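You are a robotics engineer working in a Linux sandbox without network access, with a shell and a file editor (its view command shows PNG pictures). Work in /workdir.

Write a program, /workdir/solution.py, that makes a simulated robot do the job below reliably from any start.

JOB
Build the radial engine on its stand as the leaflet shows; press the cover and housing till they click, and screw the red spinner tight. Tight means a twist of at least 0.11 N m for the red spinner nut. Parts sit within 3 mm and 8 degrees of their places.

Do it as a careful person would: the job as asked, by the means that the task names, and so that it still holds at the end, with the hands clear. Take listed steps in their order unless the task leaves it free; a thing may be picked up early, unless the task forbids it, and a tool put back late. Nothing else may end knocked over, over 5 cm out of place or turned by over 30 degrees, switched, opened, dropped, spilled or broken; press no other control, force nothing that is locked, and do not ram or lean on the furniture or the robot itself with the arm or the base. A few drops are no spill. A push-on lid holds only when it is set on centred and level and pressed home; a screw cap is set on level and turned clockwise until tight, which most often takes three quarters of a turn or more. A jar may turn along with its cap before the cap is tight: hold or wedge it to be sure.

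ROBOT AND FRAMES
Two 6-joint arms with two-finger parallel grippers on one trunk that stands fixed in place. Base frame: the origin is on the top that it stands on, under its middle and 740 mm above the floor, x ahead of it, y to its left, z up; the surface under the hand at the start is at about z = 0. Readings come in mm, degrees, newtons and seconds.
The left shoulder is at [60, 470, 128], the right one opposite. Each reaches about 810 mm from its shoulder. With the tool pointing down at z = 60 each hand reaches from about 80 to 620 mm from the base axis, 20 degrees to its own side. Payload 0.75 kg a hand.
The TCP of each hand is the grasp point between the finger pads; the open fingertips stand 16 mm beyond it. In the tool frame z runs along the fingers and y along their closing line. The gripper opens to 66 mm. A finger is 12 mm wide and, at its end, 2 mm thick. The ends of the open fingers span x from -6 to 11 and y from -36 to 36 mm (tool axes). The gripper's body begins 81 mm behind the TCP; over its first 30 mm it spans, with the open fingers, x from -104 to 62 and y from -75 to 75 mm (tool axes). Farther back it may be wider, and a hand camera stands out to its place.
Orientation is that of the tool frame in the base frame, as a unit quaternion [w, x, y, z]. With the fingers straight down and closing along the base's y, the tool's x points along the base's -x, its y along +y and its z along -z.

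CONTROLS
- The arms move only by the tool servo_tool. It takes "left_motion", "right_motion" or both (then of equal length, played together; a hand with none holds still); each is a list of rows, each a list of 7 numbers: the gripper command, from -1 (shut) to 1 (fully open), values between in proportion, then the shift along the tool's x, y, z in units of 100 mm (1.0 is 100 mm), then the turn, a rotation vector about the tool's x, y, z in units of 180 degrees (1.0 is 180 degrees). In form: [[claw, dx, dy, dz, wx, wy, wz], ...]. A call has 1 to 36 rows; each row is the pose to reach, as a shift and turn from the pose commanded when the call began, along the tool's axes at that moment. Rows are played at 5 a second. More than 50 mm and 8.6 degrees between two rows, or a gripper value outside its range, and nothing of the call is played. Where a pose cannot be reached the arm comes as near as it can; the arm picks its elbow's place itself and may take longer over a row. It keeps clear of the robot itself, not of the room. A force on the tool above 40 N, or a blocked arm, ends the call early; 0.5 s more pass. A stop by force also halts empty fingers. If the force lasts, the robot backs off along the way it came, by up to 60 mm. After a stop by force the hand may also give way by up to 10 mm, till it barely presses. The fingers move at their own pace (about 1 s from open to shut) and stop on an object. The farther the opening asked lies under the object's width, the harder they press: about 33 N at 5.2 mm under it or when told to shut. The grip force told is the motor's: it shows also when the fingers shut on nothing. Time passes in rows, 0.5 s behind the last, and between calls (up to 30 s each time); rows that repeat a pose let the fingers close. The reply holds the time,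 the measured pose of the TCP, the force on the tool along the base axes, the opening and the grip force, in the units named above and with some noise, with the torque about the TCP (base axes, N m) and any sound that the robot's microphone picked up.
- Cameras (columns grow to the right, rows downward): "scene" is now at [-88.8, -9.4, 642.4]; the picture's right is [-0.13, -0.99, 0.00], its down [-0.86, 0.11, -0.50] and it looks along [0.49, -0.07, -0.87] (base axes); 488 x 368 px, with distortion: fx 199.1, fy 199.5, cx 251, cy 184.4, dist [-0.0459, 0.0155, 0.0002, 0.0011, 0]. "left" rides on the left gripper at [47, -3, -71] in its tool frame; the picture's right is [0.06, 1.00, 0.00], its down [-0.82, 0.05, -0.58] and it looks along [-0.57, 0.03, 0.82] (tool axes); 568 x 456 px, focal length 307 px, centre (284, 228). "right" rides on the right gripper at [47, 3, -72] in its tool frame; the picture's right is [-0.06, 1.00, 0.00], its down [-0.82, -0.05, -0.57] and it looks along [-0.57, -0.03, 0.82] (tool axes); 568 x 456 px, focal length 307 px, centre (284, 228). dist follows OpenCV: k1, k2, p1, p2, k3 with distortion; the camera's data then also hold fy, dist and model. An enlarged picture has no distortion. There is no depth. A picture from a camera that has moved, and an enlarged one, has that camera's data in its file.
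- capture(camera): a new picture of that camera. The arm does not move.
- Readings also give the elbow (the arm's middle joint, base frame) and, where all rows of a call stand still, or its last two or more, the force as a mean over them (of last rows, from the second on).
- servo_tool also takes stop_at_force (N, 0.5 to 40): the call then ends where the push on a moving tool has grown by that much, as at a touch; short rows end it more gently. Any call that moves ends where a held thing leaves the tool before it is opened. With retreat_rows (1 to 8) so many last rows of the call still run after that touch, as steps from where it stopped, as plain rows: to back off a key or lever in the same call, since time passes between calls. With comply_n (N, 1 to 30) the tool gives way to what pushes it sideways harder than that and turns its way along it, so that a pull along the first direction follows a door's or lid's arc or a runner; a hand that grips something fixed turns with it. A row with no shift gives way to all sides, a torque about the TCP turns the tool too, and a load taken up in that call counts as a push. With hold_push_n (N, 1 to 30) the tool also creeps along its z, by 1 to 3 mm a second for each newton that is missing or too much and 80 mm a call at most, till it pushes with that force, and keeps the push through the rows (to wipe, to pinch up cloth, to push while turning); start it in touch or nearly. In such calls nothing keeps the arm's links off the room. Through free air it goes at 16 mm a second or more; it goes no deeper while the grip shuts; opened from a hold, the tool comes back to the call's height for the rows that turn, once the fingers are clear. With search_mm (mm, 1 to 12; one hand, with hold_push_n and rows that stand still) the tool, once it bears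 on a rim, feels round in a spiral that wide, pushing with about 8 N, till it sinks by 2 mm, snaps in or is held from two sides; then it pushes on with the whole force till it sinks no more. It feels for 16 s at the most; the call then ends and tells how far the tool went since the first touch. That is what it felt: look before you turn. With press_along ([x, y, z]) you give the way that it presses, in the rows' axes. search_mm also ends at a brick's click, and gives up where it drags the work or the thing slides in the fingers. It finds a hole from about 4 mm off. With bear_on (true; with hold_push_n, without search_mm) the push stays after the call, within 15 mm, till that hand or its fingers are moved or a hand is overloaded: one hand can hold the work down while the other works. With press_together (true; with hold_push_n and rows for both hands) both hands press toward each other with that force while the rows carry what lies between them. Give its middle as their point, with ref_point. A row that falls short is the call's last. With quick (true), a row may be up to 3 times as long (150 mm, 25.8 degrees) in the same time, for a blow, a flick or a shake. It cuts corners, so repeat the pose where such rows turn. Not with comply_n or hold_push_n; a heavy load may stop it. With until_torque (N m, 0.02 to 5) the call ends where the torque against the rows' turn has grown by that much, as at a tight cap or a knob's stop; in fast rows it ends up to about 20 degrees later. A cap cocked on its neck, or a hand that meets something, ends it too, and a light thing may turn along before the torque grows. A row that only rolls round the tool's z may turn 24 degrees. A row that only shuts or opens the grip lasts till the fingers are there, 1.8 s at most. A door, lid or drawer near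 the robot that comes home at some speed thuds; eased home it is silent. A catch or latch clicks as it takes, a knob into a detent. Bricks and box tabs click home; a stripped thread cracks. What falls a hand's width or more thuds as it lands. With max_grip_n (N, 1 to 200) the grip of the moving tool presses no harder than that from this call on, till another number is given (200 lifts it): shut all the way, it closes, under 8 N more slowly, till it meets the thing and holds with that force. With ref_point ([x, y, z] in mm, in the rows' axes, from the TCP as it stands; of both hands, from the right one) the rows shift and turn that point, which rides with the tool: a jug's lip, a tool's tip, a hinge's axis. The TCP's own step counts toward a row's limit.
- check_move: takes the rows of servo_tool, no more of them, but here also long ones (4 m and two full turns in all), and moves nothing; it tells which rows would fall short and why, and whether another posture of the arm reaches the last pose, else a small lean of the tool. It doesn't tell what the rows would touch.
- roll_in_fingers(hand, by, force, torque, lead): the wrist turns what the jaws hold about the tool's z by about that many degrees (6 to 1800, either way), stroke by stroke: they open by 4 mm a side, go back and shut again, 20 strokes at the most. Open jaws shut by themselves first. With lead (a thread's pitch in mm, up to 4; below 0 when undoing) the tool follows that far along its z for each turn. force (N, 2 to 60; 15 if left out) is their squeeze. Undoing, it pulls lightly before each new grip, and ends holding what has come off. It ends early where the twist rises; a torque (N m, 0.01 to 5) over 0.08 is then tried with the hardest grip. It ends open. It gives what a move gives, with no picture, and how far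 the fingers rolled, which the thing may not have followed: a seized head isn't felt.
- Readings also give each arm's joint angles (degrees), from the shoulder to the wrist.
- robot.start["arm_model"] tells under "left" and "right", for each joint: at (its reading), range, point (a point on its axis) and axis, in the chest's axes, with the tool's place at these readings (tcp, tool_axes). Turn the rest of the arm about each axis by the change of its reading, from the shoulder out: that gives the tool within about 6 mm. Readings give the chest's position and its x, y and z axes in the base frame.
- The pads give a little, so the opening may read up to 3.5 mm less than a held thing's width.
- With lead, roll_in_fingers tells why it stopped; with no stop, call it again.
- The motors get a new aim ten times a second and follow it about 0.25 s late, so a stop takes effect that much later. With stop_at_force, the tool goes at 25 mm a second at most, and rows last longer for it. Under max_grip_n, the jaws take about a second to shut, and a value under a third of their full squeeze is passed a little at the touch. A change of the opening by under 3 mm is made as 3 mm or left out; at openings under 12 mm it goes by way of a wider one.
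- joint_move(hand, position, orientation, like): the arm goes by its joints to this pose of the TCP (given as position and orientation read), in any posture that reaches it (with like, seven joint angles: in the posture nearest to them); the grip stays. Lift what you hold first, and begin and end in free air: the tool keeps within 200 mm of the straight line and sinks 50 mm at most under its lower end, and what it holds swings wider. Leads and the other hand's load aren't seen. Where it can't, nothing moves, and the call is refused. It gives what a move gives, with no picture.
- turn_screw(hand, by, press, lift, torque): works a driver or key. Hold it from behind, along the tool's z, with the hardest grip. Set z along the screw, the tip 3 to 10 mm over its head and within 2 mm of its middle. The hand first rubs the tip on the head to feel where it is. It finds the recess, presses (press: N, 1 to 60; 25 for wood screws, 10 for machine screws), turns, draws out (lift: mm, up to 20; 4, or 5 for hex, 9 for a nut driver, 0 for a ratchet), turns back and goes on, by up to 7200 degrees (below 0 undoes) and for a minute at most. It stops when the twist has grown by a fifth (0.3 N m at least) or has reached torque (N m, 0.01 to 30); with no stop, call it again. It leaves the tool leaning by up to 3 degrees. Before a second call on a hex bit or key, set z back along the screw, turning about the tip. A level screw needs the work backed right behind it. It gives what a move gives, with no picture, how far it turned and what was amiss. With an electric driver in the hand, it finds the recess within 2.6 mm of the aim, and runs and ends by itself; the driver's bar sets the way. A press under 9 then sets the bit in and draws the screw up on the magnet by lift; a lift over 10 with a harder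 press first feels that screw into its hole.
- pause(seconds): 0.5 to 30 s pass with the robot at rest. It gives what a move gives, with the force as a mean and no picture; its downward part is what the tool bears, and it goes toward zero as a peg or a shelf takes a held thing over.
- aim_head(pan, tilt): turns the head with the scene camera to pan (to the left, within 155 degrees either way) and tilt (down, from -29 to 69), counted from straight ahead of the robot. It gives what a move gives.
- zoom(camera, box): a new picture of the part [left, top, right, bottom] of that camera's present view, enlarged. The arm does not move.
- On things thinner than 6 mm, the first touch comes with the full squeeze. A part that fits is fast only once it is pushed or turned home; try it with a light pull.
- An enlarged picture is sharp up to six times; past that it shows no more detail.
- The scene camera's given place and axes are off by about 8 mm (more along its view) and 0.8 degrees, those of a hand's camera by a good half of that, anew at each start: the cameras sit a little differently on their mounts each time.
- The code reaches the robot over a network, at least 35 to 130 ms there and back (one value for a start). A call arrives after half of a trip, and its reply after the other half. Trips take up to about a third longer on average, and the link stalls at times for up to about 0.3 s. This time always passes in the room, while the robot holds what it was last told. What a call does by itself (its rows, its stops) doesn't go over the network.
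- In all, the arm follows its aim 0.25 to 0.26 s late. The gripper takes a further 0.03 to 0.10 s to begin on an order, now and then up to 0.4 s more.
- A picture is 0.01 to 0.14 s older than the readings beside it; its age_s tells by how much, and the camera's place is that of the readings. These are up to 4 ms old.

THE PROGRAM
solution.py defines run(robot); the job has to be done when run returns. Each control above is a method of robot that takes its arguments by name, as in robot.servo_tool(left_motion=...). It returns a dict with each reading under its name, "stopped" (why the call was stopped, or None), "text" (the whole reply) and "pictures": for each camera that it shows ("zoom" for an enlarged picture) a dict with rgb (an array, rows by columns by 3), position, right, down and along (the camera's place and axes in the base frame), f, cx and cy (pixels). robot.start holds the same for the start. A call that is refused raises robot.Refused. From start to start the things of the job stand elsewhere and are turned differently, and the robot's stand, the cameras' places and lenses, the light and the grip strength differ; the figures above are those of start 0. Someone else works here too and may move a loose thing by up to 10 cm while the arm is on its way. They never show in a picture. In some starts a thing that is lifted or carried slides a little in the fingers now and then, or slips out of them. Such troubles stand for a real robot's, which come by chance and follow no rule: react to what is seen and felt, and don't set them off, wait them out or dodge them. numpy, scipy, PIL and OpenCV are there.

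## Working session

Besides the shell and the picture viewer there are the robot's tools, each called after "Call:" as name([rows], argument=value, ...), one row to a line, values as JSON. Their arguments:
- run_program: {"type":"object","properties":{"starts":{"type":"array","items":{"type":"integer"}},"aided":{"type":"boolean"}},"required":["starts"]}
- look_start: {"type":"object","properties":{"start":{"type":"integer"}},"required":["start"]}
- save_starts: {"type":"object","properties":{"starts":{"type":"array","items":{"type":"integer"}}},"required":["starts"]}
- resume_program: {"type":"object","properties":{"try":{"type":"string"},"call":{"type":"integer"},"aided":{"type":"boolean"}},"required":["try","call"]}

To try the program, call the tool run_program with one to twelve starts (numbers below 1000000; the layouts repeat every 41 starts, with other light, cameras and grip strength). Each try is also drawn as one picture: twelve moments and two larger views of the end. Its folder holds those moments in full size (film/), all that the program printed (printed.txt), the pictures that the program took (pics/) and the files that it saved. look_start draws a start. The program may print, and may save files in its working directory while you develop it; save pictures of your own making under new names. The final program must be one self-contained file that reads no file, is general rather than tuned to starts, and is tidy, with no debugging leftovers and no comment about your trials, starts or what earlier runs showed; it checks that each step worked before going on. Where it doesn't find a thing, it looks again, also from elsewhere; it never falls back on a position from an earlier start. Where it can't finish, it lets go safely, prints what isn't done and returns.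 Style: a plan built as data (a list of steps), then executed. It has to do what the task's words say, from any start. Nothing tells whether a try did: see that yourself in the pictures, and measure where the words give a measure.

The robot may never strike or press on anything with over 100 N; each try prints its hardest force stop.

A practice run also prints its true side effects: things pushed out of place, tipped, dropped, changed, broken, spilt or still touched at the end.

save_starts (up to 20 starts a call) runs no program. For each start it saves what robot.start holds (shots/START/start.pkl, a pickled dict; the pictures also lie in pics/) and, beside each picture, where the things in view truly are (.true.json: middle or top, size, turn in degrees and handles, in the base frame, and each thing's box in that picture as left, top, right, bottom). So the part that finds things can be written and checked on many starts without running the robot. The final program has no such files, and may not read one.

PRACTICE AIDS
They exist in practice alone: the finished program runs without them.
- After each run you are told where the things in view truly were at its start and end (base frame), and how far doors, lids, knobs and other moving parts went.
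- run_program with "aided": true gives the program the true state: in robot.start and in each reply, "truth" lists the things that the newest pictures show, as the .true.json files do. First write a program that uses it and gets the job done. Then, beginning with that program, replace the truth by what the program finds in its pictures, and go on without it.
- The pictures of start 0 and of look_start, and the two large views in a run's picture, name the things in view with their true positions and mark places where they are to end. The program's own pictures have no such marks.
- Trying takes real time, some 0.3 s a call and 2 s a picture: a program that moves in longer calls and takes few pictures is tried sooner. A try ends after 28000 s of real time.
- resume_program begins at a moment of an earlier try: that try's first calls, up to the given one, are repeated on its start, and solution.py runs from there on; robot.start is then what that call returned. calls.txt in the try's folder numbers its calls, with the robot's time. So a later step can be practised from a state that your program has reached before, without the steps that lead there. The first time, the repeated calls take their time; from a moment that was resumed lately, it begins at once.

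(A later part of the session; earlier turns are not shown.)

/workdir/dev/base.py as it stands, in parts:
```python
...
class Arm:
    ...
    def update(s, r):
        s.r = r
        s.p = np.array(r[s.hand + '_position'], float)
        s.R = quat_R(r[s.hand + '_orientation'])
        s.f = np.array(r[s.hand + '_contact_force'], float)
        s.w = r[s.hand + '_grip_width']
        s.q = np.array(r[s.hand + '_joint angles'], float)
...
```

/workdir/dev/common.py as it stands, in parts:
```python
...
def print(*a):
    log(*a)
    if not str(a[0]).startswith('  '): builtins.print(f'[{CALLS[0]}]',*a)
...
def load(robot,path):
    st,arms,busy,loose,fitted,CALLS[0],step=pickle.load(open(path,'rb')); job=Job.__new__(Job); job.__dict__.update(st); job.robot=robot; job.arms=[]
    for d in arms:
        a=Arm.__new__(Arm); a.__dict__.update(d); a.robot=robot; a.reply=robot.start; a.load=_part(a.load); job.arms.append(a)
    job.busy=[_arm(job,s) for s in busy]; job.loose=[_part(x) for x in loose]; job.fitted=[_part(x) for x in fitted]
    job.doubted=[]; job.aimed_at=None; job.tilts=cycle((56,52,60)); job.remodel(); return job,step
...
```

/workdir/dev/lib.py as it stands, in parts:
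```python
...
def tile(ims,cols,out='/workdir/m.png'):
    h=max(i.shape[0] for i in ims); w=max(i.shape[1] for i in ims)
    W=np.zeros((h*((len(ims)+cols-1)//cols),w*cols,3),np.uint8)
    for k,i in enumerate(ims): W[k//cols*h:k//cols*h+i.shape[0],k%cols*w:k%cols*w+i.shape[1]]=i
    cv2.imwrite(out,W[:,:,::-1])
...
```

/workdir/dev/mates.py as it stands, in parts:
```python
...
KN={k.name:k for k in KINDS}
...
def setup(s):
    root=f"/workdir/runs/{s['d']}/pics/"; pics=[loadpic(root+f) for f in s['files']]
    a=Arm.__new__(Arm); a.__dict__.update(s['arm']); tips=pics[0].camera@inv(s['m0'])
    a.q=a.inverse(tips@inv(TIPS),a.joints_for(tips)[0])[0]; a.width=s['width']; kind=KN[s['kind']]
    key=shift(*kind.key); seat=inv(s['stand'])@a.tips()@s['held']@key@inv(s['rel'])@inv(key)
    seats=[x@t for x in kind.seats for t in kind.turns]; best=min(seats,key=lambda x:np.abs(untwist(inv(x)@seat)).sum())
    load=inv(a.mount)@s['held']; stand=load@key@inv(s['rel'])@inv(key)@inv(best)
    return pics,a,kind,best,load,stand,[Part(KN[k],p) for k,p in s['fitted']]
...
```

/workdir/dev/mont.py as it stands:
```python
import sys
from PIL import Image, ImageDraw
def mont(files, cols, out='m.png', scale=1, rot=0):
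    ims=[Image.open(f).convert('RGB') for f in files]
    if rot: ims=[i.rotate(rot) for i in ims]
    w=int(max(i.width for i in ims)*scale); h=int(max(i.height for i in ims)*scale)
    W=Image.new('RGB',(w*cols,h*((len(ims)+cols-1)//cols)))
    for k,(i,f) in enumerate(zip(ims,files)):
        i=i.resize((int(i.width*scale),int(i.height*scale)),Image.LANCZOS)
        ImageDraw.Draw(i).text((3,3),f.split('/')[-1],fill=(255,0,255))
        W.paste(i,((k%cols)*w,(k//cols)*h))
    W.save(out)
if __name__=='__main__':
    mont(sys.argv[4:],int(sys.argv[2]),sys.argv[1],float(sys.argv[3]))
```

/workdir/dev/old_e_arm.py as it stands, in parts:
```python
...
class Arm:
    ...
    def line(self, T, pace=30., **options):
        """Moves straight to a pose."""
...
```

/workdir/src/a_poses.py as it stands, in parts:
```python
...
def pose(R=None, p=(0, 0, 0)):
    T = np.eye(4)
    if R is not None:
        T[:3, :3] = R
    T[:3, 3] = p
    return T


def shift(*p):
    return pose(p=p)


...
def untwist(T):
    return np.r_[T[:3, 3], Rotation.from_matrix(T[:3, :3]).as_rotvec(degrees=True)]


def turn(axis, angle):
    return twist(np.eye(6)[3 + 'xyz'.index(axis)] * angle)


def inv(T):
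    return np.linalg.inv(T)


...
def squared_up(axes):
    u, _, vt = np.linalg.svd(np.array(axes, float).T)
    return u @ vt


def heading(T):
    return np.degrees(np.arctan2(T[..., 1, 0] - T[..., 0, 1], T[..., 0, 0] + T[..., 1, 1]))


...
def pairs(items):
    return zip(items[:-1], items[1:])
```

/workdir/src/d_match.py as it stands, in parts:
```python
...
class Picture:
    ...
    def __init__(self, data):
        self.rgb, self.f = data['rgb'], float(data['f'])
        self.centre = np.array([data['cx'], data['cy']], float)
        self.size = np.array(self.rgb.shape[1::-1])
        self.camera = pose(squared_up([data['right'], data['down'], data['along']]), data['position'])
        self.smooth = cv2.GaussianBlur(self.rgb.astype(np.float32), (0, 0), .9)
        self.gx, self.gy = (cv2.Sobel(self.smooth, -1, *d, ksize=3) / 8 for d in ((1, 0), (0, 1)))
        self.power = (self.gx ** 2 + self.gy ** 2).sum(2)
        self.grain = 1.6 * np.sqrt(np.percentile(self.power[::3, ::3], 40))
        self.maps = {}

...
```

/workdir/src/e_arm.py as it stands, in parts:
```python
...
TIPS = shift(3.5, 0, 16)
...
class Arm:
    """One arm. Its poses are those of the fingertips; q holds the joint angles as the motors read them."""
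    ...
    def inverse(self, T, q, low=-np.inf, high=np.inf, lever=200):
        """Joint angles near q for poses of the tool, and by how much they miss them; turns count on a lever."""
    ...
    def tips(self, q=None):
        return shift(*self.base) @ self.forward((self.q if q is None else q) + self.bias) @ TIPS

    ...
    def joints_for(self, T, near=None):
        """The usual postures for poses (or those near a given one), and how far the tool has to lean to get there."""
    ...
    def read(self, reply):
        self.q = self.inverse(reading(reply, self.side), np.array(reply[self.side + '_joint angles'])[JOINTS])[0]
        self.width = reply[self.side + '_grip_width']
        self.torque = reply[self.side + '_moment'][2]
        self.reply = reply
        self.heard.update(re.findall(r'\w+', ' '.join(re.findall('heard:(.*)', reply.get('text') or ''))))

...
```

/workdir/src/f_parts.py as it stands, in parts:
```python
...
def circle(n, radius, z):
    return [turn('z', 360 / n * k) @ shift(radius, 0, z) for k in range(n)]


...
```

```bash
cd /workdir && cat > dev/mates3.py <<'EOF'
src=open('/workdir/dev/mates.py').read().split("if __name__")[0]; exec(src)
S=pickle.load(open('/workdir/dev/mates.pkl','rb')); R=pickle.load(open('/workdir/dev/mates_r.pkl','rb'))
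def aside(s):
    k=KN[s['kind']]; a=s['attempt']
    return turn('z',137*a)[:2,0]*.9*k.slack*np.sqrt(max(a-1,0))
for kind in KN:
    I=[i for i,s in enumerate(S) if s['kind']==kind and (s['d'][:3]=='040' or s['attempt']<2)]
    ok=np.array([S[i]['ok'] for i in I]); print(kind,len(I),ok.sum())
    for v in R[0]:
        sh=np.array([R[i][v][0] for i in I]); D=np.array([R[i][v][1] for i in I]); e=np.linalg.norm(D[:,:2]-[aside(S[i]) for i in I],axis=1)
        bins=[0,.2,.4,.6,.8,1.1,1.5,9]
        print('  ',v,'share',np.percentile(sh,[0,5,50]),'mean ok',D[ok].mean(0),'sd ok',D[ok].std(0),' '.join(f'{ok[(e>=a)&(e<b)].sum()}/{((e>=a)&(e<b)).sum()}' for a,b in pairs(bins)))
EOF
OMP_NUM_THREADS=1 python3 dev/mates3.py
```

```text
cylinder 262 187
   a share [0.42 0.48 0.69] mean ok [-0.02  0.02 -0.05] sd ok [0.23 0.15 0.36] 118/135 43/61 18/33 3/12 3/15 2/6 0/0
   b share [0.46 0.54 0.69] mean ok [-0.01  0.01 -0.  ] sd ok [0.26 0.19 0.52] 118/131 41/53 15/24 4/9 6/11 3/13 0/21
   c share [0.37 0.48 0.69] mean ok [-0.02  0.01 -0.01] sd ok [0.25 0.18 0.46] 121/135 39/53 14/23 4/9 6/12 3/16 0/14
   d share [0.4  0.48 0.69] mean ok [-0.02  0.01 -0.02] sd ok [0.26 0.19 0.46] 118/130 40/54 16/26 4/9 6/13 3/14 0/16
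cover 32 25
   a share [0.43 0.54 0.66] mean ok [ 0.18 -0.22 -0.12] sd ok [0.21 0.43 0.34] 4/4 8/9 7/8 2/4 3/6 1/1 0/0
   b share [0.49 0.57 0.66] mean ok [ 0.37 -0.25  0.26] sd ok [0.62 0.41 1.07] 3/3 7/8 7/8 1/4 4/6 2/2 1/1
   c share [0.43 0.54 0.66] mean ok [ 0.18 -0.23  0.09] sd ok [0.34 0.43 0.64] 5/5 6/7 6/7 4/5 2/6 2/2 0/0
   d share [0.43 0.55 0.66] mean ok [ 0.11 -0.13  0.11] sd ok [0.3  0.34 0.67] 1/1 10/10 9/11 2/4 2/5 1/1 0/0
gear 153 105
   a share [0.4  0.49 0.7 ] mean ok [-0.01 -0.05  0.08] sd ok [0.32 0.34 0.22] 9/12 44/48 28/43 18/30 6/10 0/4 0/6
   b share [0.46 0.51 0.7 ] mean ok [-0.02 -0.    0.21] sd ok [0.33 0.42 0.51] 7/10 42/46 28/42 19/30 6/10 1/5 2/10
   c share [0.4  0.49 0.7 ] mean ok [-0.01 -0.01  0.14] sd ok [0.33 0.39 0.37] 7/10 42/46 28/43 18/30 9/13 0/4 1/7
   d share [0.41 0.49 0.7 ] mean ok [-0.01 -0.01  0.14] sd ok [0.33 0.4  0.38] 7/10 44/49 26/40 18/30 9/13 0/4 1/7
housing 52 28
   a share [0.   0.37 0.96] mean ok [-0.02  0.1   0.4 ] sd ok [0.19 0.22 0.41] 11/15 11/18 2/5 2/5 1/7 1/2 0/0
   b share [0.   0.37 0.97] mean ok [-0.02  0.1   0.41] sd ok [0.19 0.22 0.44] 12/16 10/18 2/4 2/5 1/7 1/2 0/0
   c share [0.   0.37 0.96] mean ok [-0.02  0.1   0.41] sd ok [0.19 0.21 0.41] 11/15 11/18 2/5 2/5 1/7 1/2 0/0
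   d share [0.   0.38 0.97] mean ok [-0.03  0.1   0.48] sd ok [0.2  0.25 0.48] 12/15 9/14 2/8 3/5 1/7 1/3 0/0
propeller 26 25
   a share [0.63 0.63 0.8 ] mean ok [-0.11  0.01  0.07] sd ok [0.18 0.18 0.56] 14/15 8/8 2/2 1/1 0/0 0/0 0/0
   b share [0.63 0.7  0.82] mean ok [-0.19  0.01  0.48] sd ok [0.65 0.16 1.16] 13/14 6/6 2/2 0/0 0/0 3/3 1/1
   c share [0.62 0.66 0.81] mean ok [-0.26 -0.01  0.6 ] sd ok [0.69 0.14 1.31] 13/14 5/5 2/2 0/0 0/0 3/3 2/2
   d share [0.64 0.68 0.81] mean ok [-0.25 -0.01  0.58] sd ok [0.71 0.18 1.27] 13/14 6/6 1/1 0/0 0/0 2/2 3/3
spinner 24 24
   a share [0.59 0.61 0.74] mean ok [0.16 0.2  0.51] sd ok [0.29 0.27 0.53] 8/8 7/7 5/5 1/1 2/2 1/1 0/0
   b share [0.59 0.61 0.75] mean ok [0.16 0.22 0.51] sd ok [0.3  0.29 0.53] 8/8 7/7 5/5 1/1 2/2 1/1 0/0
   c share [0.6  0.62 0.73] mean ok [0.21 0.2  0.51] sd ok [0.33 0.27 0.53] 8/8 6/6 6/6 0/0 3/3 1/1 0/0
   d share [0.57 0.62 0.74] mean ok [0.21 0.24 0.52] sd ok [0.32 0.38 0.55] 7/7 6/6 6/6 1/1 3/3 0/0 1/1
```

```bash
cd /workdir && cat > dev/mates4.py <<'EOF'
src=open('/workdir/dev/mates.py').read().split("if __name__")[0]; exec(src)
S=pickle.load(open('/workdir/dev/mates.pkl','rb')); R=pickle.load(open('/workdir/dev/mates_r.pkl','rb'))
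def aside(s):
    k=KN[s['kind']]; a=s['attempt']
    return turn('z',137*a)[:2,0]*.9*k.slack*np.sqrt(max(a-1,0))
def seat_of(s):
    root=f"/workdir/runs/{s['d']}/pics/"; j=json.load(open(root+s['files'][0].replace('png','json'))); cam=pose(squared_up([j['right'],j['down'],j['along']]),j['position'])
    a=Arm.__new__(Arm); a.__dict__.update(s['arm']); tips=cam@inv(s['m0']); a.q=a.inverse(tips@inv(TIPS),a.joints_for(tips)[0])[0]; kind=KN[s['kind']]
    key=shift(*kind.key); seat=inv(s['stand'])@a.tips()@s['held']@key@inv(s['rel'])@inv(key)
    return min(((x,t) for x in kind.seats for t in kind.turns),key=lambda x:np.abs(untwist(inv(x[0]@x[1])@seat)).sum()),a
ims=[]
for kind,frame in (('cylinder',0),('gear',0),('housing',1),('gear',1),('cover',1),('cylinder',2)):
    im=np.full((500,500,3),255,np.uint8)
    for r in (50,100,200): cv2.circle(im,(250,250),r,(200,200,200),1)
    cv2.line(im,(0,250),(500,250),(200,200,200)); cv2.line(im,(250,0),(250,500),(200,200,200)); cv2.putText(im,f'{kind} {frame}',(5,20),0,.6,(0,0,0))
    for s,r in zip(S,R):
        if s['kind']!=kind or (s['d'][:3]!='040' and s['attempt']>1): continue
        (seat,t),a=seat_of(s); e=np.r_[aside(s)-r['b' if kind=='cylinder' else 'd'][1][:2],0]
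        if frame==2: e=e+np.r_[s['lined'][:2],0]*0+0; e[0]=s['lined'][5]-heading(inv(s['rel'])@s['rel'])*0; e=np.r_[s['lined'][4],s['lined'][3],0]
        elif frame==0: e=t[:3,:3]@e
        else: e=(inv(a.tips())@s['stand']@seat@t)[:3,:3]@e
        cv2.circle(im,(int(250+100*e[0]),int(250-100*e[1])),3,(0,160,0) if s['ok'] else (255,0,0),-1)
    ims.append(im)
tile(ims,3)
EOF
rm -f m.png; OMP_NUM_THREADS=1 python3 dev/mates4.py
```

```text
(no output)
```

View /workdir/m.png

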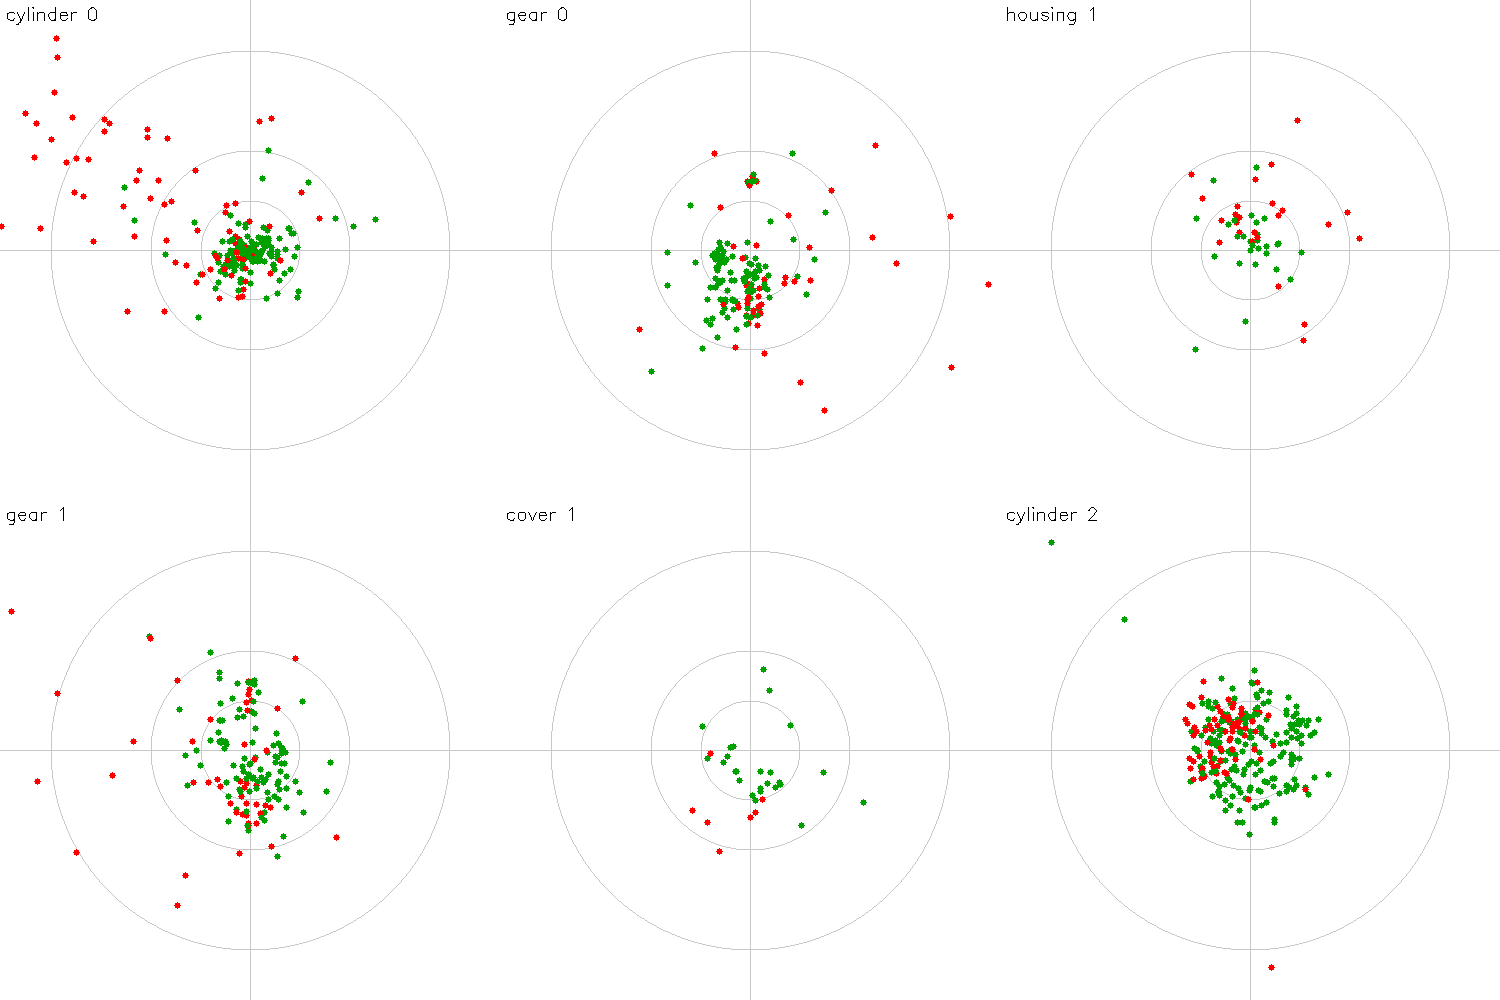

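```bash
cd /workdir && cat > dev/mates5.py <<'EOF'
src=open('/workdir/dev/mates.py').read().split("if __name__")[0]; exec(src)
S=pickle.load(open('/workdir/dev/mates.pkl','rb')); R=pickle.load(open('/workdir/dev/mates_r.pkl','rb'))
for kind in ('cylinder','cover','gear','housing'):
    I=[i for i,s in enumerate(S) if s['kind']==kind]
    z=np.array([S[i]['stand'][2,3] for i in I])
    print(kind,'old z',np.percentile(z,[0,2,16,50,84,98,100]))
    for v in 'abd':
        D=np.array([R[i][v][1] for i in I]); print('   ',v,np.percentile(z+D[:,2],[0,2,16,50,84,98,100]))
    for i in I:
        if abs(R[i]['b'][1][2])>1.3 or (np.hypot(*R[i]['b'][1][:2])>1 and S[i]['ok']): print('      ',S[i]['d'],S[i]['n'],S[i]['ok'],S[i]['stand'][2,3].round(1),*[(round(R[i][v][0],2),R[i][v][1]) for v in 'abd'])
EOF
OMP_NUM_THREADS=1 python3 dev/mates5.py
```

```text
cylinder old z [-2.52 -0.86 -0.15  0.48  0.96  1.87  4.85]
    a [-2.51 -0.77 -0.2   0.37  0.84  1.96  4.85]
    b [-2.48 -0.75 -0.11  0.41  0.88  2.38  4.85]
    d [-4.26 -0.76 -0.15  0.37  0.84  2.27  4.84]
       036_start87 259 True 0.7 (0.44, array([-0.14, -0.06,  0.16])) (0.47, array([0.35, 0.04, 2.73])) (0.48, array([0.36, 0.04, 2.71]))
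       036_start88 266 True -1.3 (0.64, array([-0.58, -0.68,  1.3 ])) (0.64, array([-0.58, -0.68,  1.3 ])) (0.65, array([-0.67, -0.72,  1.43]))
       036_start88 300 True -0.2 (0.61, array([-1.21, -0.28,  1.34])) (0.62, array([-1.25, -0.31,  1.39])) (0.62, array([-1.23, -0.29,  1.37]))
       036_start94 371 True -0.3 (0.54, array([-0.77, -0.1 ,  0.69])) (0.62, array([-1.3 , -0.11,  0.38])) (0.62, array([-1.31, -0.11,  0.4 ]))
       040_start125 415 False -0.3 (0.46, array([ 0.53, -0.31, -0.86])) (0.5, array([ 1.11, -0.8 ,  1.87])) (0.4, array([ 1.29, -0.03, -0.4 ]))
       040_start126 246 True 0.9 (0.48, array([ 0.3 , -0.03, -0.56])) (0.61, array([0.85, 0.05, 1.76])) (0.6, array([0.89, 0.06, 1.72]))
       040_start131 296 True -0.2 (0.63, array([-0.83, -0.29,  1.4 ])) (0.64, array([-0.85, -0.32,  1.41])) (0.63, array([-0.84, -0.3 ,  1.4 ]))
       040_start137 202 True 0.6 (0.42, array([-0.02, -0.03,  0.08])) (0.46, array([ 1.26, -0.62,  2.85])) (0.42, array([-0.27, -0.18,  0.83]))
       040_start138 262 True 0.0 (0.63, array([-0.64, -0.35,  0.83])) (0.65, array([-1.03, -0.24,  1.49])) (0.64, array([-1.1 , -0.29,  1.58]))
       040_start139 338 True -1.2 (0.53, array([-0.23, -0.13,  0.71])) (0.56, array([-0.17, -1.31,  1.39])) (0.56, array([-0.14, -1.3 ,  1.36]))
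       040_start140 179 True 0.4 (0.56, array([-0.07,  0.2 , -0.32])) (0.59, array([ 0.1 , -0.08, -1.44])) (0.57, array([-0.08,  0.2 , -0.34]))
       040_start140 696 False -0.6 (0.44, array([-0.11, -0.2 ,  0.59])) (0.53, array([ 1.45, -0.96,  1.39])) (0.4, array([ 1.01, -0.28,  0.65]))
       040_start140 752 True 2.2 (0.59, array([ 1.13, -0.29, -1.34])) (0.6, array([ 1.16, -0.29, -1.37])) (0.59, array([ 1.21, -0.29, -1.44]))
cover old z [-0.79 -0.67 -0.24  0.4   0.77  2.25  3.14]
    a [-1.09 -0.86 -0.29  0.29  0.76  1.98  2.7 ]
    b [-0.68 -0.52 -0.03  0.33  0.98  3.49  4.27]
    d [-0.45 -0.34  0.03  0.36  0.9   2.82  3.02]
       036_start18 475 True -0.2 (0.43, array([-0.12,  0.24, -0.21])) (0.49, array([ 2.96, -1.04,  4.46])) (0.43, array([-0.25,  0.36,  1.01]))
       036_start89 477 True 1.2 (0.52, array([ 0.53, -0.08, -0.2 ])) (0.56, array([ 1.21, -0.43,  1.83])) (0.55, array([ 1.19, -0.44,  1.85]))
       036_start94 406 True -0.5 (0.6, array([-0.18, -1.29,  0.99])) (0.61, array([ 0.89, -0.76,  1.06])) (0.61, array([-0.36, -0.69,  0.94]))
       040_start124 465 True 0.5 (0.58, array([ 0.27, -0.18, -0.15])) (0.59, array([ 0.3 , -0.37,  1.82])) (0.59, array([ 0.32, -0.4 ,  1.9 ]))
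       040_start127 308 True 0.6 (0.62, array([ 0.09, -1.03,  0.26])) (0.62, array([ 0.09, -1.03,  0.26])) (0.65, array([-0.46, -0.12,  0.73]))
       040_start139 437 True -0.1 (0.66, array([0.82, 0.21, 0.26])) (0.67, array([1.1 , 0.31, 0.3 ])) (0.65, array([0.28, 0.13, 0.15]))
gear old z [-2.26 -1.29 -0.57  0.15  0.64  1.55  4.34]
    a [-2.47 -0.98 -0.22  0.28  0.74  1.74  4.02]
    b [-3.2  -0.97 -0.16  0.29  0.8   2.05  4.02]
    d [-1.69 -0.97 -0.15  0.29  0.74  1.73  3.99]
       036_start83 600 True 0.7 (0.44, array([-0.06, -0.51, -0.06])) (0.46, array([-0.17,  0.48,  1.86])) (0.45, array([-0.1 , -0.34, -0.09]))
       036_start88 526 True -0.7 (0.59, array([-0.24,  0.21,  0.2 ])) (0.62, array([0.1 , 0.87, 1.75])) (0.6, array([0.05, 0.84, 1.68]))
       036_start92 469 True -0.9 (0.37, array([ 0.39, -0.36,  0.07])) (0.48, array([ 1.37, -0.19, -2.27])) (0.36, array([ 0.38, -0.48, -0.29]))
       036_start94 450 True -0.5 (0.44, array([-0.06, -0.29, -0.07])) (0.52, array([-0.39,  0.98,  0.45])) (0.52, array([-0.38,  0.98,  0.46]))
       036_start94 519 True -1.0 (0.46, array([-0.43,  0.65,  0.13])) (0.66, array([-0.91,  1.26,  1.3 ])) (0.66, array([-0.92,  1.27,  1.29]))
       036_start94 559 True -0.6 (0.5, array([0.26, 0.21, 0.22])) (0.56, array([-0.61,  1.46,  2.65])) (0.49, array([0.33, 0.87, 0.15]))
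       036_start94 583 True 1.5 (0.49, array([ 0.15, -0.1 ,  0.17])) (0.53, array([-0.26, -0.45, -2.05])) (0.49, array([ 0.15, -0.1 ,  0.16]))
       036_start96 425 True 0.4 (0.4, array([ 0.84, -0.62, -0.15])) (0.48, array([ 0.52, -1.18,  1.62])) (0.41, array([ 0.83, -0.72,  0.18]))
       040_start127 386 True 1.2 (0.46, array([-0.08, -0.05,  0.06])) (0.53, array([0.23, 0.22, 2.04])) (0.46, array([-0.07, -0.06,  0.08]))
       040_start139 600 False -1.0 (0.57, array([ 1.22, -0.52,  1.31])) (0.59, array([ 1.3 , -0.49,  1.4 ])) (0.58, array([ 1.27, -0.5 ,  1.37]))
       040_start139 764 False -1.2 (0.5, array([1.16, 0.41, 1.33])) (0.53, array([1.48, 0.43, 1.68])) (0.51, array([1.41, 0.41, 1.6 ]))
       040_start140 835 True -2.3 (0.49, array([ 0.06,  0.15, -0.21])) (0.58, array([0.38, 0.49, 2.04])) (0.58, array([0.4 , 0.51, 2.05]))
       040_start140 903 False -0.7 (0.43, array([ 0.4 , -0.25,  0.24])) (0.47, array([ 1.14, -1.72,  1.56])) (0.42, array([ 0.41, -0.25,  0.25]))
       040_start140 911 False -0.8 (0.43, array([ 0.57, -0.22,  0.11])) (0.47, array([ 1.46, -1.56,  1.38])) (0.43, array([ 0.53, -0.21,  0.13]))
housing old z [-4.18 -2.5  -0.54 -0.03  0.41  1.14  2.22]
    a [-3.05 -2.47 -0.38  0.19  0.83  1.81  2.14]
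    b [-3.05 -2.88 -0.4   0.21  0.93  1.84  2.15]
    d [-2.77 -2.38 -0.26  0.4   0.9   1.78  2.22]
       036_start91 598 True -0.8 (0.58, array([-1.13, -0.09,  0.97])) (0.64, array([-0.87,  0.43, -1.94])) (0.67, array([-0.91,  0.28, -1.92]))
       040_start125 694 True 0.8 (0.8, array([-0.2 , -0.21,  1.28])) (0.81, array([-0.22, -0.25,  1.38])) (0.82, array([-0.21, -0.45,  1.45]))
```

```bash
cd /workdir && awk -F'[][]' '$2>=160 && $2<=215' runs/040_start124/log.txt | cut -c1-170
```

```text
[161]       see_load cylinder 0.52
[161]    held [ -4.    -0.04   4.43 -27.2    1.09 177.73] 20.3
[161]       see_engine stand 0.78
[161]    both: stand [379.    13.91   0.72   0.18   0.23  -0.47] rel [ 1.49  1.25 29.98  0.11 -1.65  0.03]
[165]    lined up [ 0.56  0.04  4.72 -0.1  -0.3   0.1 ]
[166]    sink [8.7] [-0.8  1.7  4.2] load z 65.5
[169]    home_in [-0.16  0.   -0.96 -0.13 -0.04  0.12] [ 0.4 -1.4  2.9]
[171]       see_load cylinder 0.54
[171]    held [ -3.96  -0.04   4.4  -27.26   1.31 177.6 ] 20.3
[171]       see_engine stand 0.63
[171]    both: stand [379.01  13.16   2.27  -0.04   0.13  -0.51] rel [-0.44  0.41 30.9   0.33  0.26  0.1 ]
[173]    lined up [ 0.32 -0.16  3.99 -0.06 -0.4  -0.12]
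[174]    sink [8.] [-7.3  9.6  1.5] load z 65.5
[177]       see_load cylinder 0.55
[177]    held [  0.7    0.07   3.55 -60.32   0.78 169.  ] 20.3
[177]       see_engine stand 0.81
[177]    both: stand [379.27  14.04   0.15   0.18   0.27  -0.41] rel [-1.13  0.24 19.47 -0.38 20.85 -0.11]
[180]       see_load cylinder 0.65
[180]    held [  4.13  -0.09   2.71 -89.4    0.52 155.1 ] 20.3
[180]       see_engine stand 0.65
[180]    both: stand [384.43   8.81   0.43  -0.17   0.26  -0.52] rel [-1.05  0.26 18.89 -0.15 19.04  0.36]
[183]       see_load cylinder 0.71
[183]    held [ -2.23  -1.15  -0.04 -87.72   4.05 150.93] 20.3
[183]       see_engine stand 0.56
[183]    both: stand [385.22   3.88   7.85   0.06   0.14   1.53] rel [15.49 17.66 21.69  0.2  -4.44  4.6 ]
[186]    home_in [-1.41 -0.14  0.25 -1.39 -4.18 -0.05] [ 0.2 -0.8  2.2]
[188]       see_load cylinder 0.85
[188]    held [  4.68  -0.19   4.17 -97.89   1.63 150.09] 20.3
[188]       see_engine stand 0.21
[188]       see_engine stand 0.24
[188] Trouble: the stand cannot be made out.
[188] failed: fit cylinder 3
[188] STEP recover t 201.7 real 435
[195]    home_in [-0.71 -0.04 -1.53  0.33  0.14 -0.17] [-1.5 -2.4  6.9]
[196]    sink [10.8] [-5.1  2.1 28.3] load z 15.3
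[198]    grip (30.3,) 30.2
[200] put down cylinder [307.49 300.78   5.     0.     0.    81.17]
[212]    found all stand [406.82   9.33   0.     0.     0.     5.79]
[212]        cylinder [306. 299.   5.   0.   0.  80.]
[212]        cylinder [408. 161.   5.   0.   0. 140.]
[212]        cylinder [401. 385.   5.   0.   0.  80.]
[212]        cylinder [520. 399.   5.   0.   0. 170.]
[212]        cylinder [482. 201.   5.   0.   0. 130.]
[212]        cover [ 472. -157.    5.    0.    0.   80.]
[212]        gear [ 374. -413.    5.    0.    0.    0.]
[212]        gear [ 490. -254.    5.    0.    0.    0.]
[212]        gear [ 370. -117.    5.    0.    0.   -0.]
[212]        gear [ 412. -424.    5.    0.    0.    0.]
[212]        housing [ 508. -364.    5.    0.    0.   -0.]
[212]        propeller [ 226. -228.    5.    0.    0.  138.]
[212]        spinner [228.  71.   5.   0.   0.  -0.]
[212]        true finned cylinder [294.0, 300.0, 18.0] [56.0, 22.0, 25.0] 80.0 tilt 0
[212]        true finned cylinder [476.0, 205.0, 18.0] [56.0, 22.0, 25.0] 112.0 tilt 0
[212]        true finned cylinder [509.0, 403.0, 17.0] [56.0, 22.0, 25.0] 176.0 tilt 0
[212]        true finned cylinder [390.0, 388.0, 18.0] [56.0, 22.0, 25.0] 76.0 tilt 0
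[212]        true finned cylinder [398.0, 163.0, 18.0] [56.0, 22.0, 25.0] 144.0 tilt 0
[212]        true planet gear [363.0, -116.0, 12.0] [19.0, 18.0, 13.0] -69.0 tilt 0
[212]        true planet gear [410.0, -427.0, 7.0] [19.0, 18.0, 13.0] -31.0 tilt 0
[212]        true planet gear [484.0, -253.0, 12.0] [19.0, 18.0, 13.0] 129.0 tilt 0
[212]        true planet gear [368.0, -412.0, 12.0] [19.0, 18.0, 13.0] -74.0 tilt 0
[212]        true wooden propeller [219.0, -228.0, 12.0] [228.0, 26.0, 14.0] -41.0 tilt 0
[212]        true crankcase cover [464.0, -156.0, 18.0] [90.0, 90.0, 25.0] 84.0 tilt 0
[212]        true blue gear housing [502.0, -362.0, 37.0] [79.0, 79.0, 63.0] 135.0 tilt 0
[212]        true red spinner nut [219.0, 72.0, 21.0] [28.0, 28.0, 31.0] -23.0 tilt 0
[212] STEP fit cylinder 3 t 227.1 real 500
[212]   CHOOSE cylinder [481.59 201.21   5.     0.     0.   130.35] seat 103 left grasp 180 -18
[215]       locate cylinder 0.66
[215]   CHOOSE cylinder [489.02 202.97   7.02   0.14   0.12 111.43] seat 103 left grasp 180 -18
```

```bash
cd /workdir && grep -n "do not get round" runs/040_start126/log.txt; n=$(grep -n "do not get round" runs/040_start126/log.txt | head -1 | cut -d: -f1); sed -n "$((n-8)),$((n+48))p" runs/040_start126/log.txt | grep -v "true\|      cyl\|     hous\|     prop\|     spin" | cut -c1-170
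```

```text
307:[473] Trouble: the fingers do not get round the gear.
325:[498] Trouble: the fingers do not get round the gear.
[457]       see_engine stand 0.67
[457]       see_seat gear 1.00
[457]    seat [ 0.31  0.15  0.58 -0.61 -1.17  2.11]
[457] STEP fit gear 4 t 508.7 real 1176
[457]   CHOOSE gear [485.45  50.95   5.     0.     0.    -0.04] seat 90 left grasp 210 0
[462]       locate gear 0.77
[462]   CHOOSE gear [485.27  50.58   9.69  -0.13  -0.38 -11.01] seat 90 left grasp 210 0
[472]    home_in [ 0.16  0.45 -0.8  -0.28 -0.13  0.15] [-5.9  4.4  0.9]
[473] Trouble: the fingers do not get round the gear.
[473] failed: fit gear 4
[473] STEP recover t 533.6 real 1204
[476]    grip (37.0,) 37.1
[490]    found all stand [375.08  14.42   0.     0.     0.    -0.43]
[490]        gear [485.  52.   5.   0.   0.   0.]
[490] STEP fit gear 4 t 546.7 real 1232
[490]   CHOOSE gear [485.43  51.9    5.     0.     0.     0.01] seat 90 left grasp 210 0
[493]       locate gear 0.77
[493]   CHOOSE gear [484.57  50.98   7.79   0.04  -0.31 -11.05] seat 90 left grasp 210 0
[497]    home_in [-0.21 -0.05 -0.11 -0.02  0.06 -0.21] [ 1.2 -2.7  3.3]
[498] Trouble: the fingers do not get round the gear.
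[498] failed: fit gear 4
[498] STEP recover t 561.4 real 1247
[501]    grip (36.7,) 36.8
[515]    found all stand [375.69  13.61   0.     0.     0.    -0.41]
[515]        gear [484.  51.   5.   0.   0.  -0.]
[515] STEP fit gear 4 t 574.7 real 1274
[515]   CHOOSE gear [484.26  50.94   5.     0.     0.    -0.03] seat 90 left grasp 210 0
[518]       locate gear 0.76
[518]   CHOOSE gear [484.35  50.51   7.53  -0.13  -0.16 -10.98] seat 90 left grasp 210 0
[522]    home_in [ 0.06 -0.02 -0.91  0.09  0.12  0.01] [ 2.9 -4.   1.4]
[524]    grip (0,) 17.7
[528]       see_load gear 0.73
[528]    held [   0.46    0.49    2.34   -0.13    0.65 -138.83] 17.7
[533]    home_in [-0.24  0.72 -0.08 -0.02 -0.02  0.17] [ 1.4 -2.6  3.5]
[535]       see_load gear 0.76
[535]    held [   0.48    0.48    2.24   -0.68    0.12 -138.83] 17.7
[535]       see_engine stand 0.69
[535]    both: stand [374.79  13.47   0.62  -0.41  -0.09  -0.38] rel [ 0.06 -0.42 18.91  0.92 -0.48 -0.2 ]
[537]    lined up [ 0.01  0.03  4.31 -0.21  0.02 -0.15]
[538]    sink [8.3] [-0.6 -0.9  2.1] load z 86.1
[541]       see_load gear 0.71
[541]    held [   0.44    0.46    2.18   -1.37    0.08 -138.8 ] 17.7
[541]       see_engine stand 0.72
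```

```bash
cd /workdir && rm -f m.png; python3 dev/mont.py m.png 1 1.2 runs/040_start126/d0462.jpg runs/040_start126/d0493.jpg; grep "gear" runs/040_start126/log.txt | grep "true\|CHOOSE" | cut -c1-150
```

```text
[353]   CHOOSE gear [ 325.02 -244.18    5.      0.      0.      0.02] seat -90 right grasp 0 -10
[356]   CHOOSE gear [ 325.81 -244.8     8.21   -0.2    -0.99   11.97] seat -90 right grasp 0 -10
[387]   CHOOSE gear [ 322.99 -399.7     5.      0.      0.     -0.02] seat 180 right grasp 75 -10
[390]   CHOOSE gear [ 323.2  -401.27    7.07   -0.3     2.03   -8.03] seat 180 right grasp 75 -10
[420]   CHOOSE gear [ 523.99 -372.98    5.      0.      0.     -0.04] seat 0 right grasp 45 -18
[424]   CHOOSE gear [ 524.46 -373.8     6.15    0.51   23.64    1.68] seat 0 right grasp 45 -18
[427]   CHOOSE gear [ 525.29 -374.75    5.02   -2.4    20.85    2.12] seat 0 right grasp 45 -18
[457]   CHOOSE gear [485.45  50.95   5.     0.     0.    -0.04] seat 90 left grasp 210 0
[462]   CHOOSE gear [485.27  50.58   9.69  -0.13  -0.38 -11.01] seat 90 left grasp 210 0
[490]        true planet gear [481.0, 54.0, 12.0] [19.0, 18.0, 13.0] 84.0 tilt 0
[490]        true blue gear housing [427.0, -344.0, 37.0] [79.0, 79.0, 63.0] -100.0 tilt 0
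[490]   CHOOSE gear [485.43  51.9    5.     0.     0.     0.01] seat 90 left grasp 210 0
[493]   CHOOSE gear [484.57  50.98   7.79   0.04  -0.31 -11.05] seat 90 left grasp 210 0
[515]        true planet gear [481.0, 54.0, 12.0] [19.0, 18.0, 13.0] 84.0 tilt 0
[515]        true blue gear housing [427.0, -344.0, 37.0] [79.0, 79.0, 63.0] -100.0 tilt 0
[515]   CHOOSE gear [484.26  50.94   5.     0.     0.    -0.03] seat 90 left grasp 210 0
[518]   CHOOSE gear [484.35  50.51   7.53  -0.13  -0.16 -10.98] seat 90 left grasp 210 0
```

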